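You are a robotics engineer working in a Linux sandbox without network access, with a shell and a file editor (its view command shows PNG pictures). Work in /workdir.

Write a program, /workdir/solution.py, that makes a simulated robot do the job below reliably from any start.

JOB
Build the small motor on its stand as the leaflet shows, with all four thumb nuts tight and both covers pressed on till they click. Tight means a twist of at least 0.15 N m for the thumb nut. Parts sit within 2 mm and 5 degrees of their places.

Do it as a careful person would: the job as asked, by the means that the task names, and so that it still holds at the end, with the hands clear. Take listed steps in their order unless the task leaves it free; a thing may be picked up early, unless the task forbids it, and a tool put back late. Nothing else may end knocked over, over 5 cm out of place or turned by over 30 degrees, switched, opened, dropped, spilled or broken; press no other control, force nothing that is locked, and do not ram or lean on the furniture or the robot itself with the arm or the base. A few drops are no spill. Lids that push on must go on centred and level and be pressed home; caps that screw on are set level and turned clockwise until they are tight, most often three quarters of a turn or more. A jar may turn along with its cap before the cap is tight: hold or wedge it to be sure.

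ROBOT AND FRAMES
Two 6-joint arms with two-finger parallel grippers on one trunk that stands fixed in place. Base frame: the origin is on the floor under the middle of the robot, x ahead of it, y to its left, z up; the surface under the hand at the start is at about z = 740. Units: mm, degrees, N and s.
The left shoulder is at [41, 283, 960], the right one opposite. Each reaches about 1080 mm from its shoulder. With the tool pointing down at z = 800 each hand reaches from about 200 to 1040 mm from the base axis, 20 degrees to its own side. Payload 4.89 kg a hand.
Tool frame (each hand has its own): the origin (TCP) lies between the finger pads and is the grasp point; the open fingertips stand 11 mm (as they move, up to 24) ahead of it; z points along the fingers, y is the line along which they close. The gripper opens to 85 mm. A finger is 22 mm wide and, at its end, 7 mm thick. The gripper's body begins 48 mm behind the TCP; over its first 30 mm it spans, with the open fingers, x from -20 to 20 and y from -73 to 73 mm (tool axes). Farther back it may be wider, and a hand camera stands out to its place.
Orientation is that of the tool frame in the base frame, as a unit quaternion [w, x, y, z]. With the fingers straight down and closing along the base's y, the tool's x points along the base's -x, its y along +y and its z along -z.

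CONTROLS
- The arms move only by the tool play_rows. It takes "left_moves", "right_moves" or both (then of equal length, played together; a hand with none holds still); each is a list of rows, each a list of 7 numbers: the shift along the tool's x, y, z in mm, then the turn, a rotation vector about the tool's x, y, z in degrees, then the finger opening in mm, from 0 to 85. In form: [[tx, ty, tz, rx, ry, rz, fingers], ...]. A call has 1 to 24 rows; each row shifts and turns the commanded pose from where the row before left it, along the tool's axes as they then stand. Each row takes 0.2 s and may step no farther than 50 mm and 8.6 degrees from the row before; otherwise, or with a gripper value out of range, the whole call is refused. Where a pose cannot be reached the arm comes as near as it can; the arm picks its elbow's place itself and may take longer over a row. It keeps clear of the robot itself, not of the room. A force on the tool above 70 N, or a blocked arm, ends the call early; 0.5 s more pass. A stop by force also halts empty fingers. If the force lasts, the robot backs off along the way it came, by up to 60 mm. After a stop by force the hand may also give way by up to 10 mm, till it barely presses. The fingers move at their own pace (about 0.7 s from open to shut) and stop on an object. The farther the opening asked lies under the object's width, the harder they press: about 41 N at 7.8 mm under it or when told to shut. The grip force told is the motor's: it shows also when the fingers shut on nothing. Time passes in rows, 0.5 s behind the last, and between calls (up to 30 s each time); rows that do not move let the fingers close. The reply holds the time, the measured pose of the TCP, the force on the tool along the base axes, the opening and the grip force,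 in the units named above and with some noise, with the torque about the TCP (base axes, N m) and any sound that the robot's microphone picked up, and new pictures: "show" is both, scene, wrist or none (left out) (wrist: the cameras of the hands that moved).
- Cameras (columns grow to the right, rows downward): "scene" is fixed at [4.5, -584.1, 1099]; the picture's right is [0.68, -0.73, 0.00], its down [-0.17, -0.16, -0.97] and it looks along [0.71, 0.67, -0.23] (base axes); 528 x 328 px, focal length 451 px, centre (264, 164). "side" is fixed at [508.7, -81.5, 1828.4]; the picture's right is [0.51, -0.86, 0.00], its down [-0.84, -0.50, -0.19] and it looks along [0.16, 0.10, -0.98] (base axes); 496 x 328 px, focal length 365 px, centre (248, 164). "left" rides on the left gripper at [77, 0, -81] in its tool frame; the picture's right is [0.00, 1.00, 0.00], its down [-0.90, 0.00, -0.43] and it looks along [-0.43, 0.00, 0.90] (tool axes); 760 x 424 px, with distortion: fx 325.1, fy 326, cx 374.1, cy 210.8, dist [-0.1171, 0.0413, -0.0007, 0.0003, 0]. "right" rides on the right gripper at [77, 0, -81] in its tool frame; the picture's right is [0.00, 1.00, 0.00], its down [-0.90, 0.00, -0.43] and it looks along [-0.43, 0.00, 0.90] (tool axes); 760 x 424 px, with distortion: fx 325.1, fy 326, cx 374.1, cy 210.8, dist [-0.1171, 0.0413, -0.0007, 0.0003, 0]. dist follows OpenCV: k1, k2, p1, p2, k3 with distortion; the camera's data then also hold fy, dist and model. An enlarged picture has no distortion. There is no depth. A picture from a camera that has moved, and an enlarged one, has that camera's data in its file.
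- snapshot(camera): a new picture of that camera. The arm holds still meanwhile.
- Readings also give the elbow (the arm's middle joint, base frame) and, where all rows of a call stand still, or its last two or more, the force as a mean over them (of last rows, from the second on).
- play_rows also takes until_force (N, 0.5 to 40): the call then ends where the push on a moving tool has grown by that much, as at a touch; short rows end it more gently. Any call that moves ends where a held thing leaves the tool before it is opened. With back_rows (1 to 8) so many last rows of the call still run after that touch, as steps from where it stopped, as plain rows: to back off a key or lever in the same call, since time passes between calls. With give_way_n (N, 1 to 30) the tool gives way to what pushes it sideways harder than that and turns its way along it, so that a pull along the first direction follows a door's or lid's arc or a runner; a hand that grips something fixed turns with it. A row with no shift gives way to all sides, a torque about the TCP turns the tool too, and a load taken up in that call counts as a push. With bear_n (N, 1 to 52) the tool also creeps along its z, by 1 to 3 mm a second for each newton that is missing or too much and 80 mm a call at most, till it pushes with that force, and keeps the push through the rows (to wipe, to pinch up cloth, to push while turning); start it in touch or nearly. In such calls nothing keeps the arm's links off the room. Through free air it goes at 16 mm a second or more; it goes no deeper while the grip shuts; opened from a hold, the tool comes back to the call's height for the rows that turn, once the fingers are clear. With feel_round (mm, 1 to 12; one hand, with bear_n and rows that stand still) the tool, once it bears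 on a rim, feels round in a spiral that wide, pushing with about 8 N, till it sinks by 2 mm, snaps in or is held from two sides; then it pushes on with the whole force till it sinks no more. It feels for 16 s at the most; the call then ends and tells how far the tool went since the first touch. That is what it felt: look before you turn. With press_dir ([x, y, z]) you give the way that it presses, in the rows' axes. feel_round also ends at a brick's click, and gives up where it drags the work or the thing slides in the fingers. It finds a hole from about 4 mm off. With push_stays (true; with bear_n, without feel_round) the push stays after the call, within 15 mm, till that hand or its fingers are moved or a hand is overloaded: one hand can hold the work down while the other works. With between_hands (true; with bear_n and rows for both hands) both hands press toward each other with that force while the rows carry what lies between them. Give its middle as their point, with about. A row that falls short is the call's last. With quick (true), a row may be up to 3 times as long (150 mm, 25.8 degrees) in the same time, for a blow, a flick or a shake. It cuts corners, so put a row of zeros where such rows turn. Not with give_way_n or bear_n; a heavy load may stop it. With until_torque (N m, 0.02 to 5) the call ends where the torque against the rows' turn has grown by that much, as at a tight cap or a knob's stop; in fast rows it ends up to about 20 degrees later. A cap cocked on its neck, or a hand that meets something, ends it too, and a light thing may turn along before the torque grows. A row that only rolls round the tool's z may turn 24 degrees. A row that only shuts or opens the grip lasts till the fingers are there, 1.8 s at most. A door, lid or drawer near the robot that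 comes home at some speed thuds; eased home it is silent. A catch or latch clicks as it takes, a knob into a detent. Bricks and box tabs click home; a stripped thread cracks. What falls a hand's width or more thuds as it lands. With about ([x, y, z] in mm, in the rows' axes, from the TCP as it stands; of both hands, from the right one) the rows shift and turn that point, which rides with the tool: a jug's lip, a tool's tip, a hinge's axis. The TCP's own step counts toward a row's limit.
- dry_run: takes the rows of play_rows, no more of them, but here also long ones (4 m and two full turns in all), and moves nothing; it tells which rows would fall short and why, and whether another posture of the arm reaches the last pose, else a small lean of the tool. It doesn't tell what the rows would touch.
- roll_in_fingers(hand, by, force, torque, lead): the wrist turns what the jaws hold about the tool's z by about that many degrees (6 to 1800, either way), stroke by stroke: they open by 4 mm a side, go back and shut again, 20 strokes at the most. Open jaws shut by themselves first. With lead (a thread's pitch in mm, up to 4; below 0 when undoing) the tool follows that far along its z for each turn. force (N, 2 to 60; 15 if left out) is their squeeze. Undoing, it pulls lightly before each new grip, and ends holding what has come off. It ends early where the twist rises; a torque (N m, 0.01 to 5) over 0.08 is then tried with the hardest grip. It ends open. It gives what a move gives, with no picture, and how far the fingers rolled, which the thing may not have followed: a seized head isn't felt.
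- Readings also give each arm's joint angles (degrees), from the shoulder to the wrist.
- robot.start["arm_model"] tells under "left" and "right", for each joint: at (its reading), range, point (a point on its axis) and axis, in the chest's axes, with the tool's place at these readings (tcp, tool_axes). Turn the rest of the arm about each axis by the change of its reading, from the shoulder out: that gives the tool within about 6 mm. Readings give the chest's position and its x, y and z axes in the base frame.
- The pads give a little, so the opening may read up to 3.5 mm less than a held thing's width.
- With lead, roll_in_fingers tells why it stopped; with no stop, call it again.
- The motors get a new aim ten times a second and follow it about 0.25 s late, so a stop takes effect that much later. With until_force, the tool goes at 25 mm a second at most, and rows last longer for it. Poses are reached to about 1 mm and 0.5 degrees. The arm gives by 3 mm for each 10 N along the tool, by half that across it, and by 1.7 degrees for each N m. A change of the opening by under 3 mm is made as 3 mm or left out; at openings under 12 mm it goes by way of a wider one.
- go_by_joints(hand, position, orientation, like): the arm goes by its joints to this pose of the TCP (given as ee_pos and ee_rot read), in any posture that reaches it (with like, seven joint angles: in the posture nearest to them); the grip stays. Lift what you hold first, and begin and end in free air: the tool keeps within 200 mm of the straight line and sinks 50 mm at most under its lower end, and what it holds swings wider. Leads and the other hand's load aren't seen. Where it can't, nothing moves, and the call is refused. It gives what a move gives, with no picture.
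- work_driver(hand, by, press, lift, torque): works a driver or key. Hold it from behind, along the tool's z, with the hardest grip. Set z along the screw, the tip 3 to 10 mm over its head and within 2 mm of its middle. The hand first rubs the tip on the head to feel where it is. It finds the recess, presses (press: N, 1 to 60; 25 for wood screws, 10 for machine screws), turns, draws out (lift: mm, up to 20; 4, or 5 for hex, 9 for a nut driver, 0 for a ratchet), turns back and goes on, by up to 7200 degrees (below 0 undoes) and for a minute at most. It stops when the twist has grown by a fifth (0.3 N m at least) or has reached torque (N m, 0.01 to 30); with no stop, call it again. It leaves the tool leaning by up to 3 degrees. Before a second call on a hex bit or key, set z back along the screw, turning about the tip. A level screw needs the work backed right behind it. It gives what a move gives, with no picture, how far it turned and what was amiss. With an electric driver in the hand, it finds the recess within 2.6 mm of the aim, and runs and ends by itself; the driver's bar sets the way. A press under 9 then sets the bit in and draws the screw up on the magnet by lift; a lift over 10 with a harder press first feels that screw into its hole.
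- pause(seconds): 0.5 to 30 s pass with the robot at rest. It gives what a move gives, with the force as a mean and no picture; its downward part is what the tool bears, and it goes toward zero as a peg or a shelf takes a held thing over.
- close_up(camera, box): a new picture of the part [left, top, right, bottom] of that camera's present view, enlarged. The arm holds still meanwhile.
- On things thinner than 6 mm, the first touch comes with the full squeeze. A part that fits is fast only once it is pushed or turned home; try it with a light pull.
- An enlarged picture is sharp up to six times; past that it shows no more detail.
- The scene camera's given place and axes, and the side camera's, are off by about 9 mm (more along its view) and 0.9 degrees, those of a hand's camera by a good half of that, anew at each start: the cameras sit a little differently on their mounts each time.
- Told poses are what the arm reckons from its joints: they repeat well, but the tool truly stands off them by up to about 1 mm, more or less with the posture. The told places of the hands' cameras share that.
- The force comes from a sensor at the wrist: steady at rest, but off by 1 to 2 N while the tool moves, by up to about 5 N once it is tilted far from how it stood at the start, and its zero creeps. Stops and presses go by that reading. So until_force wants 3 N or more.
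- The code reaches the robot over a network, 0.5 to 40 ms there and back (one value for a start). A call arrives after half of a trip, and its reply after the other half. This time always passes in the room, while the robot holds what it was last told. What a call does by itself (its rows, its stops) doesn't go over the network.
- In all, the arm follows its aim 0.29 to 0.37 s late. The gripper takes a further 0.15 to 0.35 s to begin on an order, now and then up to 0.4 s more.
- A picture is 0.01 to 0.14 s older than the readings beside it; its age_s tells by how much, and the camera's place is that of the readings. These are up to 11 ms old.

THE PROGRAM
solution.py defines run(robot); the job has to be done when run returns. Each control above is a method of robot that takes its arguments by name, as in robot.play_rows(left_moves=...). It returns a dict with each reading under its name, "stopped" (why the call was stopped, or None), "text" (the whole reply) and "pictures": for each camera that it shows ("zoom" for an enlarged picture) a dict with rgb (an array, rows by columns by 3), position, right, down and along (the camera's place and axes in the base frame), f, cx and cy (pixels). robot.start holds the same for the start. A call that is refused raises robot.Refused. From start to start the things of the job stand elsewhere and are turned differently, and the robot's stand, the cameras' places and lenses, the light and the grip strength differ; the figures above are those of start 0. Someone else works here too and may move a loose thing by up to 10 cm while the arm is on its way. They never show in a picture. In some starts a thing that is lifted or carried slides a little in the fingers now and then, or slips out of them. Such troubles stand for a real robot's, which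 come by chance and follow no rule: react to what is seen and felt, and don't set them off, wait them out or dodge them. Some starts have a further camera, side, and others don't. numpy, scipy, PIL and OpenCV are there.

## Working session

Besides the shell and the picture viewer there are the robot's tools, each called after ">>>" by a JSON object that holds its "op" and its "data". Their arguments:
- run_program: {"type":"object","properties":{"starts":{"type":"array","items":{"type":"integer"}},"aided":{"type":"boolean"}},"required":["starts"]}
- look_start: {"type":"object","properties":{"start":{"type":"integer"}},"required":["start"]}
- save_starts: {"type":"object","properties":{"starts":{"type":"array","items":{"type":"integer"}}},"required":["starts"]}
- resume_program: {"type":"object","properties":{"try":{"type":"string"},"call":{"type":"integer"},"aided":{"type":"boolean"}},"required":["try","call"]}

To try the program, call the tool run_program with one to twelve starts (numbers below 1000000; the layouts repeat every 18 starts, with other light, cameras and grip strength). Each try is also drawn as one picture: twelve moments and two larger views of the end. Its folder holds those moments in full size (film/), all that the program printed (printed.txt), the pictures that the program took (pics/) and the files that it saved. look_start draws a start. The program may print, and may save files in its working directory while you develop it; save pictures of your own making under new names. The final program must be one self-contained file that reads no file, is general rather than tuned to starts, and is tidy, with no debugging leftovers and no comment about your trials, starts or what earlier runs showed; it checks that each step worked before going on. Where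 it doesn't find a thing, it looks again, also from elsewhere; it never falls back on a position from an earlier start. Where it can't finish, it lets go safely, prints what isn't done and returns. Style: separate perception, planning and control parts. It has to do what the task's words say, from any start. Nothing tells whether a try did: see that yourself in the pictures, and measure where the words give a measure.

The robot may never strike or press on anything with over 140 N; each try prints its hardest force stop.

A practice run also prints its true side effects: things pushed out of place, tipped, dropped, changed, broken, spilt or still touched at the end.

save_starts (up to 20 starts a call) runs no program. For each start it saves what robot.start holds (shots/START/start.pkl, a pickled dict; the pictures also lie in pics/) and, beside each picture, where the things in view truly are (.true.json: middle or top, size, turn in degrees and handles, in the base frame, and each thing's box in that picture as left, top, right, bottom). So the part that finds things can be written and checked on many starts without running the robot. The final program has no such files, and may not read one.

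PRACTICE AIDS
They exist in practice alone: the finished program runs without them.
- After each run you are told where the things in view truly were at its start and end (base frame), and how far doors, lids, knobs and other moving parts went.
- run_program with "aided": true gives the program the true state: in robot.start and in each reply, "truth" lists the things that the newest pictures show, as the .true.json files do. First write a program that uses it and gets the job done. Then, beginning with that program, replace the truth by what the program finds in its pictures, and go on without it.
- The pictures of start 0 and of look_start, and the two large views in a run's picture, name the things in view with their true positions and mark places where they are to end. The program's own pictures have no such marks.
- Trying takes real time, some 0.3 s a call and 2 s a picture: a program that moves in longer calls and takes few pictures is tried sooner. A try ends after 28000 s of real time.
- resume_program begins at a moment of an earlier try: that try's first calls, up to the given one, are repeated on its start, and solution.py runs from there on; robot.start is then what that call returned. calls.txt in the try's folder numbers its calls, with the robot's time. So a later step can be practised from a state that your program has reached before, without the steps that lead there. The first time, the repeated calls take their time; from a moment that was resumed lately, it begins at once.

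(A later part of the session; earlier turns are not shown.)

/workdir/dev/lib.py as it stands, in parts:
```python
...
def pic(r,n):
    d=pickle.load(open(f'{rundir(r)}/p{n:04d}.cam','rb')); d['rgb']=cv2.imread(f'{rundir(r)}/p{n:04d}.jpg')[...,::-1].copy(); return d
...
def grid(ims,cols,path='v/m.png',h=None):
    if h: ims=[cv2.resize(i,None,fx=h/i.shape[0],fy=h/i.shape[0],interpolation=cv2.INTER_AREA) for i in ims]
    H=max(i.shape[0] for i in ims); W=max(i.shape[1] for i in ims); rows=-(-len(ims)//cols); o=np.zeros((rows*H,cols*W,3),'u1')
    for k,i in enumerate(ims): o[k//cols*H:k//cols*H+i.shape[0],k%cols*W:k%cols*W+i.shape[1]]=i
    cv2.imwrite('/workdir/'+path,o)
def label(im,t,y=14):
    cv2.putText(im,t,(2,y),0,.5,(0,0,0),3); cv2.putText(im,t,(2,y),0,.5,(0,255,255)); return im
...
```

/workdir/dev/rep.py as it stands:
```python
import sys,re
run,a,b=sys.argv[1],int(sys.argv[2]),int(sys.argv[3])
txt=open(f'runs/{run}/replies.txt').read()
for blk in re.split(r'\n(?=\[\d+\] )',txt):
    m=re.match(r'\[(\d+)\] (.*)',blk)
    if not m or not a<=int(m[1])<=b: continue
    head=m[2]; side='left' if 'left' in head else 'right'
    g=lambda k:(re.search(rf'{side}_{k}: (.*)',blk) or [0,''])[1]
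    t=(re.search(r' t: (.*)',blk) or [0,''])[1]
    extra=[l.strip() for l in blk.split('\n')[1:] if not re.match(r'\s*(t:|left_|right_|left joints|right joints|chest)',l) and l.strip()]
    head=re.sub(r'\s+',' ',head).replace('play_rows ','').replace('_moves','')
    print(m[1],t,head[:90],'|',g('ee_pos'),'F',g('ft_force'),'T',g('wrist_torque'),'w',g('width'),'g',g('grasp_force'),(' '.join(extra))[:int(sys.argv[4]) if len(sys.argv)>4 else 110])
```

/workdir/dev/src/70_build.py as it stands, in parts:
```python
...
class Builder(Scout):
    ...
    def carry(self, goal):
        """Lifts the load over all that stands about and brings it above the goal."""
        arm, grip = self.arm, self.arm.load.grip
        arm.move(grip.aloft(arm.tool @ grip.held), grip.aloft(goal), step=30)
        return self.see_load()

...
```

```bash
cd /workdir; awk -F'[][]' '$2>=85 && $2<=150' runs/026_start12/log.txt | grep -v CHECKP | cut -c1-210 | head -50;  awk -F'[][]' '$2>=225 && $2<=320' runs/026_start12/log.txt | grep -v CHECKP| cut -c1-210
```

```text
[86]  motor [-0.31 -0.11 -0.17  0.    0.   -0.12] 0.85 740
[87]  seated [0.38 0.01 0.35] -0.15 0.83 124
[87] plan terminal box lid FITS left lean 0.00 width 28.60 depth 16.00 tilt 0.00 0.00 <[686.57 451.86 773.82] r[ 0.    0.   -4.96]> <[777.61 200.33 823.22] r[  0.     0.   -89.93]> 10.40
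[89]  on bench <[686.67 452.88 739.9 ] r[ 0.  0. -5.]> 0.96 247
[92]  on bench <[686.47 452.76 739.9 ] r[ 0.    0.   -5.39]> 0.73 215
[94]  shut 28.40 [ 0.2 -1.   0.7] [-0.25  0.21 -0.1 ]
[95]  gripped [-0.25  0.05  0.54  0.    0.   -0.08] 0.63 171
[96] TROUBLE terminal box lid it slipped out of the fingers at [710.99 382.95 934.49] 
[98] looked [710.99 382.95] missing () clues ()
[98] plan terminal box lid LAYS left lean -10 width 28.60 depth 20 tilt 0.00 0.00 <[896.08 298.31 773.21] r[  4.7    9.25 -53.73]> <[791.8  450.34 773.21] r[ 0. 10.  0.]> 6.52
[100]  on bench <[889.63 301.63 739.9 ] r[  0.     0.   132.67]> 0.08 266
[100] TROUBLE terminal box lid it isn't where it was at [896.69 298.48 927.34] 
[103] looked [896.69 298.48] missing (terminal box lid) clues ()
[105] looked [819.71 340.42] missing (terminal box lid) clues ((terminal box lid [693. 469. 755.]))
[112]  inspected terminal box lid [693.04 469.01 754.64] 3 views (<[695.8  464.97 764.97] r[   0.24   -0.2  -165.39]> 179.79 0.79 1392 True)
[112]   -> (<[695.84 464.94 766.  ] r[   0.      0.   -165.39]> 180.00 False)
[112] plan terminal box lid LAYS left lean -48 width 28.60 depth 12 tilt 180.00 90.00 <[706.06 467.61 767.9 ] r[-6.12 47.73 13.74]> <[724.49 460.28 780.17] r[ -0. -42.  -0.]> 4.66
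[114]  on bench <[695.53 464.66 765.9 ] r[   0.      0.   -165.39]> 0.87 312
[117]  on bench <[695.34 465.05 765.9 ] r[   0.      0.   -165.45]> 1.00 165
[119]  shut 28.40 [-4.7 -2.6  1.6] [-0.12 -0.03 -0.34]
[120]  gripped [-1.52 -0.02 -0.39  0.    0.12  0.  ] 0.72 169
[122]  load [-0.12  0.05 -0.09  0.03  0.04 -0.18] 0.75 169
[125]  set down [ 0.35 -0.5   1.71] [0.6 0.3 2.1]
[134]  inspected terminal box lid [739.39 460.28 769.5 ] 3 views (<[726.27 459.71 769.21] r[ 0.2  89.91 -0.33]> 89.91 0.69 1109 True)
[134]   -> (<[726.27 459.71 769.6 ] r[ -0.27 -90.    -0.27]> 90.00 False)
[134] plan terminal box lid LAYS left lean -30 width 28.60 depth 20 tilt 90.00 21.48 <[746.19 459.59 781.57] r[ 0.09 30.   -0.33]> <[750.78 460.31 773.75] r[  0.   -38.52   0.  ]> 3.32
[136]  on bench <[726.23 459.73 769.5 ] r[  0.08 -90.     0.08]> 0.90 163
[139]  on bench <[726.02 459.61 769.5 ] r[  0.08 -90.     0.08]> 0.95 128
[141]  shut 28.40 [-2.3 -1.4  2. ] [ 0.74  0.18 -0.38]
[142]  gripped [-0.26 -0.02  0.    0.   -0.15  0.  ] 0.88 113
[144]  load [ 0.04  0.01 -0.11  0.01 -0.06  0.01] 0.89 112
[146] TROUBLE terminal box lid it slipped out of the fingers at [751.7  459.49 791.47] 
[149] looked [751.7  459.49] missing (terminal box lid) clues ((terminal box lid [746. 467. 753.]) (terminal box lid [747. 468. 755.]))
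[227]  load [-0.01  0.02 -0.01 -0.02 -0.02  0.  ] 0.93 286
[228]  motor [-0.33  0.23 -0.4   0.    0.   -0.05] 0.86 448
[230]  above [ 0.05 -0.23  9.85] [-0.4  0.1  0.4]
[231]    stage 4.50 [ 0.15 -0.03  4.35] [-0.9  0.2  0.2]
[231]    stage 6.80 [ 0.15 -0.03  4.35] [-0.9  0.2  0.2]
[231]    stage 3.80 [ 0.15 -0.03  4.35] [-0.9  0.2  0.2]
[234]  motor [-0.17 -0.14  0.16  0.    0.   -0.16] 0.87 677
[235]  seated [-0.28 -0.08 -1.34] 0.00 0.92 302
[237]  motor [-0.15  0.01  0.1   0.    0.   -0.15] 0.87 727
[240]    press [-0.6  0.4  0.2] [-0.07 -0.1   0.  ] [849.19 200.95 818.58] 0
[241]    press [-3.   0.9  7.6] [-0.08 -0.1   0.01] [849.19 200.95 818.48] 0
[242]    press [-4.8  1.4 13.6] [-0.09 -0.04  0.03] [849.19 200.95 818.48] 0
[243]  pressed to -0.15
[244] plan stator FITS left lean 22.00 width 82.50 depth 24.00 tilt 0.00 0.00 <[1015.54  491.81  795.28] r[  0. -22.   0.]> <[850.76 200.42 839.68] r[  0.01 -22.     0.07]> 33.59
[246]  on bench <[1014.03  491.81  739.9 ] r[0. 0. 0.]> 0.88 321
[249]  on bench <[1014.38  491.98  739.9 ] r[0. 0. 0.]> 0.90 283
[254]  shut 83.20 [-0.4 -0.4  1. ] [-0.35 -0.16  0.43]
[255]  gripped [ 0.34 -0.03 -0.19  0.    0.    0.  ] 0.85 165
[256] TROUBLE stator it slipped out of the fingers at [1014.95  492.49  924.81] 
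[260] looked [1014.95  492.49] missing (stator) clues ((stator [1018.  501.  772.]) (stator [1022.  503.  768.]))
[267]  inspected stator [1017.99  501.2   772.  ] 3 views (<[1017.57  501.11  803.14] r[   0.5    -0.26 -179.77]> 179.64 0.86 156 True)
[267]   -> (<[1017.74  501.01  740.  ] r[ 0.   -0.    0.23]> 0.00 True)
[267] plan stator FITS left lean 22.00 width 82.50 depth 24.00 tilt 0.00 0.00 <[1018.8   501.01  795.28] r[  0. -22.  -0.]> <[850.76 200.42 839.68] r[  0.01 -22.     0.07]> 33.64
[269]  on bench <[1018.21  501.06  739.9 ] r[ 0. -0. -0.]> 0.90 320
[272]  on bench <[1018.12  501.09  739.9 ] r[ 0. -0. -0.]> 0.91 283
[274]  shut 82.90 [ 0.3 -0.5  0.8] [ 0.21 -0.22 -0.12]
[275]  gripped [-0.15  0.04  0.05  0.    0.    0.  ] 0.80 159
[276] TROUBLE stator it slipped out of the fingers at [1019.86  501.21  911.28] 
[280] looked [1019.86  501.21] missing (stator) clues ((stator [1020.  499.  772.]) (stator [1024.  501.  768.]))
[287]  inspected stator [1020.28  499.38  772.  ] 3 views (<[1019.83  499.21  803.2 ] r[   0.55   -0.2  -179.91]> 179.63 0.82 152 True)
[287]   -> (<[1020.02  499.14  740.  ] r[-0.    0.    0.09]> 0.00 True)
[287] plan stator FITS left lean 22.00 width 82.50 depth 24.00 tilt 0.00 0.00 <[1021.08  499.14  795.28] r[ -0. -22.  -0.]> <[850.76 200.42 839.68] r[  0.01 -22.     0.07]> 33.66
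[289]  on bench <[1020.02  499.43  739.9 ] r[-0.  0. -0.]> 0.89 319
[292]  on bench <[1020.54  499.42  739.9 ] r[-0.  0. -0.]> 0.92 283
[300]  shut 82.90 [-0.6  0.6  2.1] [-0.3   0.    0.17]
[301]  gripped [ 0.07 -0.03 -0.01  0.    0.    0.  ] 0.73 159
[302] TROUBLE stator it slipped out of the fingers at [1021.38  499.51  904.23] 
[306] looked [1021.38  499.51] missing (stator) clues ((stator [1020.  500.  772.]) (stator [1024.  501.  768.]))
[313]  inspected stator [1020.33  500.02  772.  ] 3 views (<[1019.68  499.82  803.1 ] r[   1.16   -0.26 -179.8 ]> 179.24 0.82 152 True)
[313]   -> (<[1020.09  499.73  740.  ] r[0.   0.   0.19]> 0.00 True)
[313] plan stator FITS left lean 22.00 width 82.50 depth 24.00 tilt 0.00 0.00 <[1021.15  499.73  795.28] r[  0. -22.  -0.]> <[850.76 200.42 839.68] r[  0.01 -22.     0.07]> 33.66
[315]  on bench <[1020.45  499.86  739.9 ] r[ 0.  0. -0.]> 0.89 319
[318]  on bench <[1020.8   499.97  739.9 ] r[ 0.  0. -0.]> 0.89 283
```

```bash
cd /workdir; python dev/rep.py 026_start12 254 257 200; python dev/rep.py 026_start12 274 276 200; python dev/rep.py 026_start12 300 302 200;  awk -F'[][]' '$2>=318 && $2<=335' runs/026_start12/log.txt | grep -v CHECKP| cut -c1-210; python dev/rep.py 026_start12 320 326 200; grep -h "plan stator" runs/020_start*/log.txt runs/026_start*/log.txt | cut -c1-120 | grep -v "lean 0.00"
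```

```text
254 496.0 real=5.5 left=1x[0. 0. 0. 0. 0. 0.]0.0 | [1015.6, 490.9, 795.2] F [-0.4, -0.4, 1.0] T [0.17, 0.05, 0.01] w 83.2 g 38.5 
255  close_up real=1.8 camera=left box=[79, 75, 645, 391] |  F  T  w  g  1.23 times; it has an f, cx and cy of its own
256 497.6 real=4.9 left=19x[ 93.97 -290.5 -209.89 0.18 0. -0.15]0.0 | [1015.6, 491.6, 924.4] F [0.0, 0.1, 0.1] T [0.0, -0.01, -0.01] w 45.5 g 2.4 stopped in row 5 (left hand): the held thing left the tool; the commanded pose is now the measured one
257 499.1 real=2.7 left=1x[0. 0. 0. 0. 0. 0.]53.5 | [1015.6, 491.5, 924.5] F [-0.1, 0.3, 0.0] T [-0.05, -0.05, -0.02] w 53.1 g 0.0 
274 534.5 real=7.3 left=1x[0. 0. 0. 0. 0. 0.]0.0 | [1020.0, 500.0, 794.8] F [0.3, -0.5, 0.8] T [0.05, 0.17, -0.04] w 82.9 g 39.0 
275  close_up real=1.9 camera=left box=[77, 74, 646, 391] |  F  T  w  g  1.22 times; it has an f, cx and cy of its own
276 536.1 real=4.5 left=19x[ 96.62 -299.68 -212.05 0.18 0. -0.15]0.0 | [1020.7, 500.3, 911.0] F [0.5, 0.4, 0.4] T [-0.05, 0.05, -0.01] w 37.7 g 1.8 stopped in row 5 (left hand): the held thing left the tool; the commanded pose is now the measured one
300 579.9 real=7.6 left=1x[0. 0. 0. 0. 0. 0.]0.0 | [1021.7, 498.5, 795.0] F [-0.6, 0.6, 2.1] T [-0.47, 0.03, -0.06] w 82.9 g 38.5 
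301  close_up real=1.5 camera=left box=[79, 75, 645, 391] |  F  T  w  g  1.23 times; it has an f, cx and cy of its own
302 581.6 real=4.7 left=19x[ 98.37 -298.02 -213.31 0.29 0. -0.19]0.0 | [1021.9, 498.3, 903.7] F [-0.3, -0.2, 0.3] T [0.03, -0.02, 0.0] w 9.3 g 2.1 stopped in row 5 (left hand): the held thing left the tool; the commanded pose is now the measured one
[318]  on bench <[1020.8   499.97  739.9 ] r[ 0.  0. -0.]> 0.89 283
[324]  shut 82.40 [-0.2  0.3  0.7] [-0.24  0.09  0.57]
[325]  gripped [-0.3  -0.   -0.32  0.    0.    0.  ] 0.75 157
[327]  load [ 0.22  0.07 -0.17  0.32  0.19  0.  ] 0.90 157
[328]  motor [-0.15 -0.05 -0.11  0.    0.   -0.18] 0.88 545
[331]  load [ 0.26  0.07 -0.18  0.32  0.17  0.  ] 0.87 157
[332]  motor [-0.26  0.33 -0.21  0.    0.    0.02] 0.81 252
320 621.7 real=1.7 left=1x[ 0.29 0.37 0.15 -0.04 0.13 0.16]85.0 | [1022.1, 499.3, 824.3] F [-0.3, 0.5, 0.1] T [-0.03, -0.04, -0.04] w 85.3 g 0.1 
321 622.5 real=1.5 left=1x[ 0.05 -0.17 0.51 -0.08 -0.01 0.08]85.0 | [1022.2, 499.2, 823.0] F [0.3, 1.2, 0.3] T [-0.15, 0.05, -0.07] w 85.3 g 0.0 
322 623.4 real=1.5 left=1x[-0.19 -0.11 -0.24 -0.05 -0.16 -0.18]85.0 | [1022.3, 499.1, 823.2] F [0.1, 1.2, 0.6] T [-0.16, 0.03, -0.07] w 85.3 g 0.0 
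323 625.2 real=3.1 left=6x[10.71 -0.04 26.59 -0.07 0.01 0.25]85.0 until_force=6 | [1022.2, 499.2, 795.1] F [-0.1, 0.7, -0.1] T [-0.09, -0.05, -0.05] w 85.3 g 0.2 
324 627.1 real=6.9 left=1x[0. 0. 0. 0. 0. 0.]0.0 | [1022.1, 499.1, 795.1] F [-0.2, 0.3, 0.7] T [-0.35, -0.06, -0.11] w 82.4 g 38.4 
325  close_up real=1.3 camera=left box=[79, 74, 645, 390] |  F  T  w  g  1.23 times; it has an f, cx and cy of its own
326 631.7 real=17.3 left=19x[ 97.81 -298.84 -213.38 0.33 0. -0.21]0.0 | [851.8, 199.8, 955.6] F [-0.6, 0.8, -6.4] T [-0.1, -0.07, -0.04] w 82.4 g 38.6 
[178] plan stator left lean 22.00 width 82.50 <[1015.65  491.02  795.28] r[  0. -22.   0.]> <[851.13 200.51 839.61] r[  
[177] plan stator left lean 4.00 width 82.50 <[841.28 406.89 792.77] r[ 0. -4.  0.]> <[851.39  -0.12 836.1 ] r[ 0.   -4.
[157] plan stator left lean 4.00 width 82.50 <[884.78 381.76 792.77] r[ 0.52 -3.98 14.99]> <[849.15  -0.66 836.3 ] r[-0.
[244] plan stator FITS left lean 22.00 width 82.50 depth 24.00 tilt 0.00 0.00 <[1015.54  491.81  795.28] r[  0. -22.   0
[267] plan stator FITS left lean 22.00 width 82.50 depth 24.00 tilt 0.00 0.00 <[1018.8   501.01  795.28] r[  0. -22.  -0
[287] plan stator FITS left lean 22.00 width 82.50 depth 24.00 tilt 0.00 0.00 <[1021.08  499.14  795.28] r[ -0. -22.  -0
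[313] plan stator FITS left lean 22.00 width 82.50 depth 24.00 tilt 0.00 0.00 <[1021.15  499.73  795.28] r[  0. -22.  -0
[195] plan stator FITS left lean 4.00 width 82.50 depth 24.00 tilt 0.00 0.00 <[841.52 407.07 792.77] r[ 0. -4.  0.]> <[8
[224] plan stator FITS left lean 4.00 width 82.50 depth 24.00 tilt 0.00 0.00 <[884.48 381.76 792.77] r[ 0.52 -3.98 14.99
```

```bash
cd /workdir; cat dev/src/40_planning.py
```

```text
# =================================================================================================
# Planning: where the parts go, what the arms reach, and how to hold a part
# =================================================================================================

@dataclass(eq=False)
class Seat:
    """A part's place in the stand's frame."""
    kind: Kind
    at: tuple
    entry: float  # how far above its place the part first meets the motor
    rest: float = 0.0  # how far above its place the fingers leave it
    firm: bool = True  # whether it is lowered till it bears; a push on the terminal box tips the loose shield
    pushes: tuple = (4.0, 8.0, 14.0)  # the forces tried in turn where it catches
    slack: float = 2.2  # how far short of its rest it may stay
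    depth: float = np.inf  # how far below its top there is room for the fingertips
    yaw: float = 0.0

    def pose(self, stand, yaw=0.0):
        return stand @ upright(self.at, self.yaw + yaw)

    def middle(self, stand):
        """Where the middle of a part that lies in the seat is to be expected."""
        return self.pose(stand).apply(self.kind.middle + UP * self.rest / 2)

    def allows(self, height):
        return -2.5 < height < max(self.rest + 2.8, 3.5)

    def holds(self, pose, stand):
        """Whether a part at this pose lies in the seat."""
        off = self.pose(stand).inverse() @ pose
        return (np.hypot(*off.p[:2]) < 2.5 and self.allows(off.p[2]) and off.tilt < 4.5
                and not (self.kind.period and abs(wrap(off.yaw, self.kind.period)) > 5))


CROSSWISE = [RODS[k] for k in (0, 2, 1, 3)]
SEATS = [Seat(BLOCK, (BOX_X, -14.3, -3.5), 12.3, 1.5, False, (3.0, 5.0), depth=11.0, yaw=-90.0),
         Seat(CAPACITOR, (BOX_X, 11.5, -3.5), 12.3, 1.5, False, (3.0, 5.0), depth=12.0, yaw=-90.0),
         Seat(LID, (BOX_X, 0, 0.5), 10.0, 4.5, False, (3.0,), slack=5.0, yaw=-90.0),
         Seat(BEARING, (0, 0, 0), 7.5, 3.8, False, slack=1.5, depth=5.0),
         Seat(STATOR, (0, 0, 0), 3.0, slack=1.3),
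         Seat(ROTOR, (0, 0, -30), 42.0),
         Seat(BEARING, (0, 0, 64.3), 38.0),
         Seat(SHIELD, (0, 0, 60.6), 32.5, pushes=(4.0, 6.0)),
         *[Seat(SLEEVE, (*at, 71.6), 24.5) for at in CROSSWISE],
         *[Seat(NUT, (*at, 83.6), 12.5, 4.4) for at in CROSSWISE],
         Seat(WHEEL, (0, 0, 84.5), 18.0),
         Seat(COVER, (0, 0, 71.6), 12.5, 2.5)]

SIDES = {"left": 1.0, "right": -1.0}
UPPER_ARM, FOREARM, WRIST_OFFSET, WRIST_LINK, WRIST_TO_TCP = 425.0, 392.0, 134.0, 100.0, 242.0


def arm_posture(side, tool):
    """For a tool pose: the reach to spare, the wrist's roll, and points along the forearm and wrist."""
    sign = SIDES[side]
    shoulder = vec(60, 420 * sign, 960)
    wrist = tool.p - WRIST_TO_TCP * tool.R[:, 2]
    d = wrist - shoulder
    bearing = np.arctan2(d[1], d[0]) + sign * np.arcsin(min(WRIST_OFFSET / np.hypot(d[0], d[1]), 1))
    left = vec(-np.sin(bearing), np.cos(bearing), 0)
    link = unit(np.cross(tool.R[:, 2], left))
    bend = wrist - WRIST_LINK * link
    end = bend + sign * WRIST_OFFSET * left
    span = np.linalg.norm(end - shoulder)
    along = (end - shoulder) / span
    foot = (span ** 2 + UPPER_ARM ** 2 - FOREARM ** 2) / (2 * span)
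    elbow = shoulder + foot * along + np.sqrt(max(UPPER_ARM ** 2 - foot ** 2, 0)) * np.cross(along, left)
    roll = np.degrees(np.arctan2(-link @ tool.R[:, 1], -link @ tool.R[:, 0]))
    knots = [elbow, end, bend, wrist, tool.p - 150 * tool.R[:, 2]]
    links = np.vstack([np.linspace(a, b, n) for a, b, n in zip(knots, knots[1:], (12, 5, 4, 4))])
    return UPPER_ARM + FOREARM - span, roll, links


def reaches(side, tool, spare=6.0):
    margin, roll, _ = arm_posture(side, tool)
    return margin >= spare and abs(roll) <= 166


@functools.lru_cache(None)
def hand_points(opening):
    """Points over the outside of the hand, in the tool frame."""
    points = []
    for k, solid in enumerate(hand_solids(opening)):
        spacing = 5.5 if k < 6 else 10.0
        for z in np.linspace(solid.low, solid.high, int((solid.high - solid.low) / (1.8 * spacing)) + 2):
            if isinstance(solid, Tube):
                points.append(ring(solid.radius, z)[::4, :3])
            else:
                points += [frame(solid.half_x, solid.half_y, z, solid.at, spacing=spacing)[:, :3], solid.hull()]
    return np.unique(np.vstack(points).round(1), axis=0)


def lowest_of_hand(tool, opening):
    return tool.apply(hand_points(round(opening)))[:, 2].min()


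def clearance(side, tool, opening, obstacles, enough=25.0):
    """The least distance from the hand and the arm to the obstacles."""
    points, links = hand_points(round(opening)), arm_posture(side, tool)[2]
    hand = tool.apply(points)
    least = min(enough, hand[points[:, 2] < -12, 2].min() - TABLE_Z - 3, links[:, 2].min() - TABLE_Z - 58)
    for shape, pose in obstacles:
        least = min(least, shape.distance(pose.local(links)).min() - 55)
        if shape.distance(pose.local(tool.p - 45 * tool.R[:, 2])) < 125 + least:
            least = min(least, shape.distance(pose.local(hand)).min())
    return least


def way(side, a, b, count):
    """Tool poses from a to b, turning the way round that the wrist's range allows."""
    yaws = [hand_yaw(pose.R) for pose in (a, b)]
    leans = [turn(z=-yaw) @ pose.R for yaw, pose in zip(yaws, (a, b))]
    swing = wrap(yaws[1] - yaws[0])
    roll = arm_posture(side, b)[1] - arm_posture(side, a)[1]
    swing += 360 * round((roll - swing) / 360)
    tip = turn_vector(leans[1] @ leans[0].T)
    count = count(np.hypot(abs(swing) + np.linalg.norm(tip) / 2, np.linalg.norm(tip))) if callable(count) else count
    return [Pose(a.p + s * (b.p - a.p), turn(z=yaws[0] + s * swing) @ turn(*(s * tip)) @ leans[0])
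            for s in np.arange(1, count + 1) / count]


def passable(side, a, b, opening, obstacles):
    """Whether the hand can go straight from one pose to another."""
    return all(reaches(side, pose, 1.0) and clearance(side, pose, opening, obstacles, 6.0) > 5
               for pose in way(side, a, b, 8)[:-1])


def row_between(a, b):
    """The row that takes the tool from pose a to pose b."""
    return np.concatenate([a.local(b.p), turn_vector(a.R.T @ b.R)]).round(4)


CARRY_Z = 900.0  # a carried part's foot passes above all that stands on the bench
HOVER_Z = 928.0  # and so do an empty hand's tips, with its TCP at this height


@dataclass
class Grip:
    """A way to hold a part: the part's pose in the tool frame, and its width between the pads."""
    side: str
    lean: float
    held: Pose
    width: float
    depth: float
    kind: Kind = None
    play: float = 14.0  # how much wider than the part the fingers open on their way to it

    @property
    def opening(self):
        return min(self.width + self.play, 85.0)

    @property
    def pivot(self):
        """How far ahead of the TCP the middle of the pads' hold lies."""
        return fingertip(self.width) - self.depth / 2

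    def tool(self, part_pose):
        return part_pose @ self.held.inverse()

    def over(self, part_pose):
        """The tool's pose with the fingertips just clear of the part's top."""
        tool = self.tool(part_pose)
        return tool.raised(self.kind.highest(part_pose) - lowest_of_hand(tool, self.width) + 6)

    def aloft(self, part_pose):
        """The tool's pose with the part lifted for carrying."""
        lowest = self.kind.lowest(part_pose) if self.kind else part_pose.p[2]
        return self.tool(part_pose.raised(max(CARRY_Z - lowest, 12.0)))


def make_grip(side, top, depth, width, yaw=0.0, lean=0.0, aside=0.0):
    """A grip from above on a thing as high as top, the hand turned by yaw against it and shifted aside."""
    R, offset = hand_down(yaw, lean), min(6.0, lean / 3) + aside
    height = top - depth + (11 - offset) * np.sin(np.radians(lean))
    return Grip(side, lean, Pose(UP * height - R @ vec(offset, 0, fingertip(width)), R).inverse(), width, depth)


def grips_on(kind, side, lean, depth):
    for yaw in (0, 90, 180, 270) if kind.period else (0,):
        width = kind.widths[0 if yaw % 180 or not kind.period else 1]
        for aside in (0.0, -4.0, 4.0) if kind in (BLOCK, CAPACITOR) else (0.0,):
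            grip = make_grip(side, kind.height, min(depth, kind.depth), width, yaw, lean, aside)
            yield replace(grip, kind=kind), abs(aside) / 2 + (width - min(kind.widths)) / 4 * (kind is LID)


LEANS = (0.0, 4.0, 8.0, 14.0, 22.0, 30.0, 36.0, 44.0)
ANY_YAW = np.arange(-165, 166, 15)


def stance_cost(grip, part_pose, obstacles, opening, least=2.0):
    """How awkward it is to hold a part at this pose, coming from above; None if it can't be done."""
    low, high = grip.tool(part_pose), grip.aloft(part_pose)
    if not (reaches(grip.side, low) and reaches(grip.side, high, 3.0)):
        return None
    room = clearance(grip.side, low, opening, obstacles)
    if room >= least:
        room = min(room, clearance(grip.side, high, opening, obstacles) + 10)
    if room < least:
        return None
    return 60 / (room + 1) + abs(hand_yaw(low.R)) / 45 + 30 / (arm_posture(grip.side, low)[0] + 5)


def best_stance(grip, part_pose, yaws, obstacles, opening):
    """Of the part's pose turned by each of the yaws, the least awkward: (cost, pose), or None."""
    best, poses = None, [part_pose.nudged(vec(0, 0, 0, 0, 0, yaw)) for yaw in yaws]
    for pose in sorted(poses, key=lambda p: abs(hand_yaw(grip.tool(p).R))):
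        if best is None or abs(hand_yaw(grip.tool(pose).R)) / 45 + 2.3 < best[0]:
            cost = stance_cost(grip, pose, obstacles, opening)
            if cost is not None and (best is None or cost < best[0]):
                best = (cost, pose)
    return best


@dataclass
class Plan:
    """One hand takes a part from source to goal; a round part counts as turned so as to suit the grip."""
    part: Part
    grip: Grip
    source: Pose
    goal: Pose
    cost: float
    fits: bool = False  # whether the goal is the part's seat


def plan_carry(part, goal, goal_yaws, obstacles, depth=np.inf, leans=LEANS):
    """The best way for one hand to take a part to the goal, turned by one of goal_yaws; None if there is none."""
    best, source_yaws = None, (0.0,) if part.kind.period else ANY_YAW - part.pose.yaw
    for lean, side in itertools.product(leans, SIDES):
        if best is not None and lean / 2 + 4.6 > best.cost:
            break
        for grip, penalty in grips_on(part.kind, side, lean, depth):
            end = best_stance(grip, goal, goal_yaws, obstacles, min(grip.width + 8, 85))
            start = end and best_stance(grip, part.pose, source_yaws, obstacles, grip.opening)
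            if start:
                cost = start[0] + end[0] + lean / 2 + penalty
                if (best is None or cost < best.cost) and passable(side, grip.aloft(start[1]), grip.aloft(end[1]),
                                                                   grip.width, obstacles):
                    best = Plan(part, grip, start[1], end[1], cost)
    return best


def plan_fitting(part, seat, stand, obstacles, leans=LEANS):
    yaws = np.arange(0, 360, seat.kind.period) if seat.kind.period else ANY_YAW
    plan = plan_carry(part, seat.pose(stand).raised(seat.rest), yaws, obstacles, seat.depth, leans)
    return plan and replace(plan, fits=True)


def free_spots(radius, near, stand, obstacles, count=6):
    """Places on the bench with room for a part of this radius and for the fingers round it, the handiest first."""
    points = np.array([stand.apply((x, y, 8 - STAND_HEIGHT)) for x in range(-170, 81, 10)
                       for y in range(-380, 381, 10)])
    room = np.min([shape.distance(pose.local(points + UP * z)) for shape, pose in obstacles for z in (0, 45)], 0)
    room -= radius
    merit = np.minimum(room, 70) - np.linalg.norm((points - near)[:, :2], axis=1) / 6
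    spots = []
    for k in np.argsort(-merit):
        if room[k] > 25 and len(spots) < count and all(np.linalg.norm(points[k] - spot) > 55 for spot in spots):
            spots.append(points[k])
    return [vec(*spot[:2], TABLE_Z) for spot in spots]


def plan_relay(part, seat, stand, obstacles):
    """A way to bring a part to a place on the bench from which an upright hand can fit it; or None."""
    best = None
    for spot in free_spots(part.kind.radius, vec(680, 0, TABLE_Z), stand, obstacles):
        first = plan_carry(part, upright(spot), ANY_YAW[1::2], obstacles)
        second = first and plan_fitting(Part(part.kind, first.goal), seat, stand, obstacles, LEANS[:4])
        if second:
            first.cost += second.cost
            if best is not None:
                return min(best, first, key=lambda plan: plan.cost)
            best = first
    return best


def plan_press(top, sides, obstacles):
    """The grip of shut fingers on a top face, and the face's pose turned to suit it; None if out of reach."""
    for lean, side in itertools.product(LEANS[:4], sides):
        grip = make_grip(side, 0.0, 0.0, 0.0, 0.0, lean)
        stance = best_stance(grip, top, ANY_YAW, obstacles, 0.0)
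        if stance:
            return grip, stance[1]
    return None


LID_POINT, RIM_POINT = vec(BOX_X, 0, 28.5), vec(18, 0, 7.5)


def lid_press_pose(stand, yaw, lean):
    """The wide-open hand with one fingertip on the lid and the other on the far rim of the bearing's seat."""
    span = RIM_POINT - LID_POINT
    R = turn(y=np.degrees(np.arctan2(-span[2], span[0]))) @ hand_down(yaw, lean)
    lift = 11 * abs(np.sin(np.radians(lean)))
    return stand @ Pose(LID_POINT + 45.5 * unit(span) + UP * lift - R[:, 2] * fingertip(85.0), R)


def plan_lid_press(stand, sides):
    """(side, yaw, lean) for that press, or None."""
    for lean, side, way_round in itertools.product((0.0, 4.0, 8.0), sides, (-1, 1)):
        yaw, tip = 90 * way_round * SIDES[side], -lean * way_round
        tool = lid_press_pose(stand, yaw, tip)
        if reaches(side, tool, 8.0) and reaches(side, tool.raised(HOVER_Z - tool.p[2]), -25.0):
            return side, yaw, tip
    return None


@dataclass
class Stroke:
    """One clockwise swing of the hand about a nut's axis."""
    grip: Grip
    first: float
    last: float

    def pace(self, step):
        """The degrees a row; only a mere roll may go fast."""
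        return min(step, 8.4 if self.grip.lean else 24.0)

    def swings(self, angle, step):
        """An angle in swings that each fit into one call."""
        longest = min(self.first - self.last - 4, 23.5 * self.pace(step))
        return [min(longest, angle - done) for done in np.arange(0, angle - 1, longest)]

    def rows(self, angle, step):
        """Rows that swing the hand clockwise by an angle."""
        count = int(np.ceil(abs(angle) / self.pace(step)))
        return [row_between(*(self.grip.tool(upright((0, 0, 0), yaw)) for yaw in (0.0, -angle / count)))] * count


def plan_stroke(axis, sides, obstacles):
    """The longest swing about a seated nut; far from the robot the hand has to lean and swings less far."""
    best, best_merit = None, 0.0
    for lean, side in itertools.product((0.0, 5.0, 9.0, 14.0, 20.0), sides):
        grip = make_grip(side, NUT.height, 7.5, NUT.widths[0], 0.0, lean)
        yaws = np.arange(162, -163, -9) - arm_posture(side, grip.tool(upright(axis)))[1]
        tools = [grip.tool(upright(axis, yaw)) for yaw in yaws]
        free = [reaches(side, tool, 4.0) and clearance(side, tool, grip.width + 9, obstacles) > 1.5 for tool in tools]
        for (run,) in ndimage.find_objects(ndimage.label(free)[0]):
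            stroke = Stroke(grip, yaws[run.start], yaws[run.stop - 1])
            if stroke.first - stroke.last - 3 * lean > best_merit:
                best, best_merit = stroke, stroke.first - stroke.last - 3 * lean
        if best_merit > 200:
            break
    return best
```

```bash
cd /workdir
awk -F'[][]' '$2>=245 && $2<=300' runs/026_start6/log.txt | grep -v CHECKP | cut -c1-200 | head -24; echo; awk -F'[][]' '$2>=200 && $2<=260' runs/026_start8/log.txt | grep -v CHECKP| cut -c1-200 | head -24
```

```text
[246]  on bench <[988.89 275.26 738.85] r[0. 0. 0.]> 0.76 491
[248]  on bench <[989.08 275.41 738.85] r[0. 0. 0.]> 0.69 485
[250]  shut 9.50 [1.8 1.4 0.1] [ 0.14  0.44 -0.02]
[251]  gripped [-0.05  0.12  0.12  0.    0.    0.  ] 0.62 442
[252] DROP rotor 0 [ 984.74  275.64 1043.64]
[253] TROUBLE rotor dropped by the test at [ 984.94  275.64 1043.54] 
[255] looked [984.94 275.64] missing (rotor) clues ((rotor [1012.  275.  762.]))
[262]  inspected rotor [1011.84  275.13  761.81] 3 views (<[949.2  275.61 772.76] r[ 1.01 88.32 -1.02]> 88.32 0.16 1559 True)
[264] looked [821.18 340.  ] missing (rotor) clues ((rotor [1021.  273.  762.]))
[271]  inspected rotor [1021.43  272.94  761.99] 3 views (<[972.94 247.33 762.39] r[-21.12  87.49  21.36]> 89.31 0.18 1495 True)
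[273] looked [831.18 400.  ] missing (rotor) clues ((rotor [1001.  263.  762.]))
[280]  inspected rotor [1001.16  263.04  762.08] 3 views (<[1012.04  183.32  773.2 ] r[ 77.69 -62.53  78.67]> 90.71 0.13 1453 True)
[282] looked [981.18 480.  ] missing (rotor) clues ((rotor [1001.  266.  762.]))
[289]  inspected rotor [1000.52  266.05  761.85] 3 views (<[978.8  310.31 775.68] r[-54.08 -71.37 -59.78]> 95.64 0.16 1444 True)
[291] looked [751.18 200.  ] missing (rotor) clues ()
[298]  inspected rotor [851.18 200.   820.4 ] 3 views (<[850.95 201.41 885.29] r[  1.31   3.53 179.84]> 177.60 0.33 849 False)
[300] looked [821.18  60.  ] missing (rotor) clues ((rotor [1004.  276.  762.]))

[200]  motor [ 0.2  -0.23 -0.06  0.    0.    0.1 ] 0.80 425
[201]  seated [ 0.2  -0.32 -0.79] 0.00 0.88 325
[201] plan rotor FITS left lean 22.00 width 10.00 depth 15.00 tilt 0.00 0.00 <[965.99 183.78 883.83] r[  0. -22.   0.]> <[846.72 101.62 898.23] r[  0.01 -22.     0.06]> 16.33
[203]  on bench <[969.36 182.64 739.65] r[0. 0. 0.]> 0.70 493
[205]  on bench <[969.2  182.59 739.65] r[0. 0. 0.]> 0.66 486
[207]  shut 9.60 [-0.8 -0.6  0.3] [0.17 0.03 0.33]
[208]  gripped [-0.25 -0.05  0.37  0.    0.    0.  ] 0.69 443
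[209] TROUBLE rotor it slipped out of the fingers at [966.46 182.72 971.22] 
[211] looked [966.46 182.72] missing (rotor) clues ((rotor [993. 181. 762.]))
[218]  inspected rotor [993.11 181.05 761.88] 3 views (<[928.74 181.81 775.36] r[ -0.05 -89.58  -0.07]> 90.42 0.18 1578 True)
[220] looked [820.34 241.63] missing (rotor) clues ((rotor [996. 182. 761.]))
[227]  inspected rotor [995.51 182.26 761.43] 3 views (<[948.66 150.29 766.72] r[-25.62  85.9   26.26]> 88.60 0.18 1517 True)
[229] looked [830.34 301.63] missing (rotor) clues ((rotor [981. 169. 762.]))
[235]  inspected rotor [980.7  169.4  761.66] 3 views (<[910.87 156.2  766.53] r[-21.48  87.24  21.83]> 89.13 0.13 1530 False)
[237] looked [980.34 381.63] missing (rotor) clues ()
[239] looked [750.34 101.63] missing (rotor) clues ()
[246]  inspected rotor [850.34 101.63 820.4 ] 3 views (<[834.13  46.26 835.18] r[ 52.95 -75.2   55.56]> 92.73 0.36 804 True)
[246]   -> (<[834.13  46.26 835.53] r[ 52.95 -75.2   55.56]> 92.73 False)
[248] looked [856.33 108.33] missing (rotor) clues ((rotor [998. 195. 762.]))
[255]  inspected rotor [998.35 194.73 762.07] 3 views (<[938.3  160.39 766.97] r[-11.72  89.44  11.74]> 89.99 0.15 1477 True)
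[257] looked [750.34 101.63] missing (rotor) clues ()
[259] looked [820.34 241.63] missing (rotor) clues ((rotor [996. 182. 762.]))
```

```bash
cd /workdir; cat dev/src/35_detect.py
```

```text
# =================================================================================================
# Perception: finding things in wide pictures by their colours
# =================================================================================================

def colour_offsets(view):
    """Each pixel's red, blue and brightness against the green bench top, as logarithms."""
    rgb = cv2.GaussianBlur(view.rgb.astype(np.float32), (0, 0), 0.8) + 5
    log = np.log(rgb)
    red, blue, light = log[..., 0] - log[..., 1], log[..., 2] - log[..., 1], np.log(rgb.mean(2))
    bench = (red < -0.15) & (blue < -0.05) & (red + blue < -0.4) & (rgb[..., 1] > 45)
    if bench.sum() < 200:
        return red + 0.42, blue + 0.35, light - np.log(100.0)
    return [channel - np.median(channel[bench]) for channel in (red, blue, light)]


def colour_map(view):
    """Sorts the pixels into the colours of the parts; what the view's screens cover is unknown."""
    red, blue, light = colour_offsets(view)
    glare = view.rgb[..., 0] > 222
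    colours = np.full(red.shape, MAT, np.uint8)
    colours[((red + blue > 0.42) & (red > 0.17)) | glare] = GREY
    colours[(red < -0.17) & (blue < 0.1) & (red + blue < -0.25)] = GREEN
    colours[(light < -1.25) | ((light < -0.62) & (red + blue > 0.36))] = BLACK
    colours[((red > 0.36) & (red - blue > 0.62) & (light > -1.2)) | (glare & (red - blue > 0.3))] = GOLD
    colours[(red > 0.85) & (red + 1.2 * blue > 0.75) & (light > -1.2)] = RED
    colours[(blue > 0.6) & (blue - red > 0.6)] = BLUE
    for shape, pose in view.screens:
        for solid in shape.solids:
            paint(colours, view, pose.apply(solid.hull()), UNKNOWN)
    return colours


def paint(image, view, points, value, rim=2):
    """Fills the outline of a convex body, given by points of its hull."""
    depth = view.pose.local(points)[:, 2]
    if (depth > 20).sum() >= 3:
        pixels = np.clip(view.project(points[depth > 20]), -4000, 4000)
        hull = cv2.convexHull(np.round(pixels).astype(np.int32))
        cv2.fillConvexPoly(image, hull, value)
        cv2.polylines(image, [hull], True, value, 2 * rim)


def colours_at(view, colours, points):
    pixels = view.project(points)
    index = np.clip(np.round(pixels).astype(int), 0, (colours.shape[1] - 1, colours.shape[0] - 1))
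    return np.where(view.shows(pixels, 0), colours[index[..., 1], index[..., 0]], UNKNOWN)


def match_patches(view, colours, patches, shape, guess, reach, step, yaws=(0.0,)):
    """The pose near guess at which the patches show their colours best: (score, pose); 0 if none will do."""
    grid = np.arange(-reach, reach + step / 2, step)
    shifts = np.array([(a, b, 0) for a in grid for b in grid])
    best = (0.0, guess)
    for yaw in yaws:
        pose = guess.nudged(vec(0, 0, 0, 0, 0, yaw))
        total, allowed = np.zeros(len(shifts)), np.ones(len(shifts), bool)
        for points, wanted, least in patches:
            points = pose.apply(points)
            if shape is not None:
                points = points[unhidden(view, points, [(shape, pose)], -0.4)]
            found = colours_at(view, colours, points + shifts[:, None])
            known = (found != UNKNOWN).sum(1)
            share = np.isin(found, wanted).sum(1) / np.maximum(known, 1)
            seen = known >= max(1, 0.4 * len(points))
            allowed &= (seen & (share >= least)) | (least == 0)
            total += np.where(seen, share, 0.7)
        scores = total * allowed / len(patches)
        top = scores >= scores.max() - 0.004
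        if scores.max() > best[0]:
            best = (float(scores.max()), pose.shifted(shifts[top].mean(0)))
    return best


CELL = 2.0
BENCH_GRID = np.stack(np.meshgrid(np.arange(300.0, 1250.0, CELL), np.arange(-800.0, 900.0, CELL), 0.0,
                                  indexing="ij"), -1)[:, :, 0]


def grid_in_view(view):
    """The part of the bench's grid that the view may show."""
    shown = np.zeros(BENCH_GRID[::10, ::10].shape[:2], bool)
    for z in (TABLE_Z, TABLE_Z + 90):
        points = BENCH_GRID[::10, ::10] + UP * z
        shown |= view.shows(view.project(points), -20) & (view.pose.local(points)[..., 2] > 20)
    rows, columns = np.nonzero(shown) if shown.any() else ([0], [0])
    return BENCH_GRID[10 * min(rows):10 * max(rows) + 10, 10 * min(columns):10 * max(columns) + 10]


def bench_top(colours):
    """Marks the convex outline of the bench top in a picture."""
    bare = cv2.morphologyEx((colours == MAT).astype(np.uint8), cv2.MORPH_OPEN, np.ones((9, 9)))
    _, labels, stats, _ = cv2.connectedComponentsWithStats(bare)
    large = 1 + np.flatnonzero(stats[1:, cv2.CC_STAT_AREA] > 0.03 * bare.size)
    points, top = cv2.findNonZero(np.isin(labels, large).astype(np.uint8)), np.zeros_like(bare)
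    return top if points is None else cv2.fillConvexPoly(top, cv2.convexHull(points), 1)


def seeds(view, colours, patches, foot, limit=12):
    """Places on the bench at which a thing's level patches, taken as rings, show their colours."""
    grid, shares = grid_in_view(view), []
    for points, wanted, least in patches:
        radii = np.hypot(points[:, 0], points[:, 1])
        if least and np.ptp(points[:, 2]) < 1 and np.abs(points[:, :2].mean(0)).max() < 3:
            inner, outer = np.percentile(radii, (100, 100) if wanted == (MAT,) else (0, 60))
            size = int(outer / CELL) + 2
            distance = CELL * np.hypot(*np.mgrid[-size:size + 1, -size:size + 1])
            kernel = ((distance >= inner - 1) & (distance <= outer + 1)).astype(np.float32)
            found = colours_at(view, colours, grid + UP * (foot + points[0, 2]))
            shares.append(cv2.filter2D(np.isin(found, wanted).astype(np.float32), -1, kernel / kernel.sum()))
    size = int(np.abs(patches[0][0][:, :2]).max() / CELL) + 2
    merit = cv2.GaussianBlur(shares[0] + np.mean(shares, 0), (0, 0), 0.6 + size / 8)
    peaks = (merit == cv2.dilate(merit, np.ones((size + 3, size + 3)))) & (shares[0] > 0.6 * patches[0][2])
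    peaks &= ndimage.binary_erosion(colours_at(view, bench_top(colours), grid + UP * TABLE_Z) == 1, iterations=2)
    return grid[peaks][np.argsort(-merit[peaks])[:limit]] + UP * foot


@dataclass(eq=False)
class Part:
    kind: Kind
    pose: Pose
    score: float = 0.0

    @property
    def middle(self):
        return self.pose.apply(self.kind.middle)

    @property
    def stands(self):
        """Whether it stands upright on the bench."""
        return self.pose.tilt < 1 and abs(self.pose.p[2] - TABLE_Z) < 1


def hull(kind, pose):
    return pose.apply(kind.corners)


def silhouette(view, kind, pose):
    mask = np.zeros(view.rgb.shape[:2], np.uint8)
    for solid in kind.shape.solids:
        paint(mask, view, pose.apply(solid.hull()), 1)
    return mask > 0


def fit_on_bench(views, kind, guess, reach, swing=6.0):
    """Fits the edges of a part at rest on the bench, within reach mm and swing degrees of the guess."""
    step = max(1.2 / views[0].scale(guess.p), reach / 8, 0.5)
    yaws = np.arange(-swing, swing + 1, min(swing / 2, 80 * step / kind.radius)) if kind.period else (0.0,)
    pose = search(views[0], kind.shape, guess, reach, step, yaws)[0]
    turns = bool(kind.period) or guess.tilt > 20
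    return fit_pose(views, kind.shape, pose, (2, 2, 0, 0, 0, 3 * turns), (2 * step, step, 0.6 * step, 0.5))


def detect(view, kinds=KINDS):
    """The loose parts that stand upright on the bench in this view."""
    colours, candidates, parts = colour_map(view), [], []
    for kind in kinds:
        yaws = np.arange(0.0, kind.period or 1.0, 10.0)
        reach, step = (4.0, 1.0) if kind.radius < 20 else (18.0 if kind is LID else 8.0, 2.0)
        for seed in seeds(view, colours, kind.patches, TABLE_Z):
            score, pose = match_patches(view, colours, kind.patches, kind.shape, upright(seed), reach, step, yaws)
            if score > 0.68 and view.shows(view.project(hull(kind, pose))).mean() > 0.85:
                boxy = kind in (BLOCK, CAPACITOR)
                fit = fit_on_bench([view], kind, pose, 11.0 if boxy else 4.0, 90.0 if boxy else 8.0)
                score = match_patches(view, colours, kind.patches, kind.shape, fit.pose, 1.0, 1.0)[0]
                candidates.append(Part(kind, fit.pose, score * fit.support))
    taken = np.zeros(colours.shape, bool)
    for part in sorted(candidates, key=lambda c: -c.score - c.kind.radius / 200):
        mask = silhouette(view, part.kind, part.pose)
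        if part.score > 0.45 and taken[mask].mean() < 0.5:
            taken |= mask
            parts.append(part)
    return parts


def has_gone(view, colours, part):
    """Whether the view shows bare bench where the part stood."""
    points = part.pose.apply(part.kind.patches[0][0])
    found = colours_at(view, colours, points if part.stands else (hull(part.kind, part.pose) + 2 * part.middle) / 3)
    return np.mean(found == MAT) > 0.7 and fit_on_bench([view], part.kind, part.pose, 3.0).support < 0.4


def find_stand(view):
    colours = colour_map(view)
    found = [match_patches(view, colours, STAND_PATCHES, None, upright(seed), 12, 2, np.arange(-24, 25, 4))
             for seed in seeds(view, colours, STAND_PATCHES, TABLE_Z + STAND_HEIGHT)]
    return max(found, key=lambda f: f[0], default=(0.0, None))


def find_leaflet(view, stand):
    """The leaflet stands somewhere behind the stand, facing the robot."""
    colours = colour_map(view)
    loose = [(points, wanted, 0.0) for points, wanted, _ in LEAFLET_PATCHES]
    guess = upright((*stand.apply((230, 0, 0))[:2], TABLE_Z), stand.yaw)
    _, rough = match_patches(view, colours, loose, None, guess, 162, 6, np.arange(-18, 19, 3))
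    return match_patches(view, colours, LEAFLET_PATCHES, None, rough, 16, 2, np.arange(-3, 3.1, 0.5))


# =================================================================================================
# Perception: close views of the motor and of a part in the hand
# =================================================================================================

def among(view, things):
    """The view, with these (shape, pose) standing in it as well."""
    other = copy.copy(view)
    other.screens = view.screens + list(things)
    return other


def fit_motor(view, fitted, guess, spread):
    """The stand's pose from the edges of the end shields; fitted are the seats that have their parts."""
    things = [(STAND, Pose())] + [(seat.kind.shape, seat.pose(Pose())) for seat in fitted]
    scene = []
    for shape, place in things:
        own = among(view, [(s, guess @ p) for s, p in things if p is not place])
        if shape in (STAND, SHIELD.shape) and len(edges_in_view(own, shape, guess @ place)[0]) > 20:
            scene.append((own, shape, place))
    if not scene:
        return Fit(np.zeros(6), 0.0, 0, guess)
    fit = fit_edges(lambda x: [(v, view.pose, shape, guess.nudged(x) @ place) for v, shape, place in scene],
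                    spread, (3.0, 2.0) + FINE)
    fit.pose = guess.nudged(fit.values)
    return fit


def fit_seated(view, kind, place, highest):
    """Fits a part that should stand at this place, or straight above it."""
    points, normals = edges_in_view(view, kind.shape, place)
    if len(points) < 12:
        return Fit(np.zeros(6), 0.0, 0, place)
    poses = [place.raised(height) for height in np.arange(-2.0, highest, 0.5)]
    guess = poses[edge_scores(view, points, normals, poses, 0.3).argmax()]
    return fit_pose([view], kind.shape, guess, (0.3, 0.3, 1.5, 0, 0, 1.5 * bool(kind.period)))


def nut_gap(view, place):
    """How far a nut is from bearing, by how its top lies against the tip of its rod; None if that isn't clear."""
    nut = fit_seated(view, NUT, place, 8.0)
    height, behind = nut.pose.p[2] - place.p[2], among(view, [(NUT.shape, nut.pose)])
    foot = nut.pose.raised(-height)
    tip = fit_pose([behind], ROD_TIP, search(behind, ROD_TIP, foot, 1.2, 0.2)[0], (1, 1, 0, 0, 0, 0), (0.6, 0.4, 0.3))
    rays = unit(nut.pose.p + UP * NUT.height - view.pose.p)
    along = unit(rays[:2])
    gap = height + (tip.pose.p - foot.p)[:2] @ along * rays[2] / np.hypot(*rays[:2])
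    note(" nut", height, nut.support, tip.pose.p - foot.p, tip.support, "gap", gap)
    return gap if nut.support > 0.5 and tip.support > 0.7 and abs(gap - height) < 1.6 else None


def fit_in_hand(view, kind, held, tip, spread):
    """Refines a part's pose in the tool frame; it turns about a point between the pads, tip mm ahead of the TCP."""
    pivot = Pose((0, 0, tip))
    fit = fit_edges(lambda x: [(view, view.pose, kind.shape, view.tool @ pivot.nudged(x) @ pivot.inverse() @ held)],
                    spread, (2.0,) + FINE)
    fit.pose = pivot.nudged(fit.values) @ pivot.inverse() @ held
    return fit


def has_slid(view, kind, before, now):
    """Whether two poses in the hand differ in a way that the camera can tell; it is poor at telling distance."""
    a, b = (view.tool.apply(pose.apply(kind.middle)) for pose in (before, now))
    return np.linalg.norm(np.cross(b - a, unit(a - view.pose.p))) > 0.7 or angle_between(before.R, now.R) > 2.5


def search_in_hand(view, kind, held, tip):
    """A part's pose in the tool frame after it has slid or swung between the pads."""
    pivot, found = Pose((0, 0, tip)), []
    for swing in np.arange(-24, 25, min(6.0, 150 / kind.height)):
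        guess = view.tool @ pivot.nudged(vec(0, 0, 0, 0, swing, 0)) @ pivot.inverse() @ held
        pose, score = search(view, kind.shape, guess, 10, 1.25, axes=view.tool.R.T[::2])
        found.append((score - abs(swing) / 2000, view.tool.inverse() @ pose))
    starts = [pose for _, pose in sorted(found, key=lambda f: -f[0])[:3]]
    fits = [fit_in_hand(view, kind, pose, tip, (1.5, 0.3, 1.5, 0.3, 3, 1.0 * bool(kind.period))) for pose in starts]
    return max(fits, key=lambda fit: fit.support)
```

```bash
cd /workdir; export OMP_NUM_THREADS=1 OPENBLAS_NUM_THREADS=1; cat > dev/a1.py <<'EOF'
from lib import *
ims=[]
for r,ns in (('026_start6',(255,257,264)),('026_start8',(211,213,220))):
    for n in ns:
        try: d=pic(r,n)
        except Exception as e: print(n,e); continue
        ims.append(label(d['rgb'][...,::-1].copy(),f'{r} {n}'))
        print(r,n,[t for t in d.get('truth',[]) if t['name'] in('rotor','rotor rest','rotor stand')] if d.get('truth') else list(d))
grid(ims,3,h=300)
EOF
cd dev; python a1.py | cut -c1-500
```

```text
026_start6 255 []
026_start6 257 []
026_start6 264 []
026_start8 211 []
026_start8 213 []
026_start8 220 []
```

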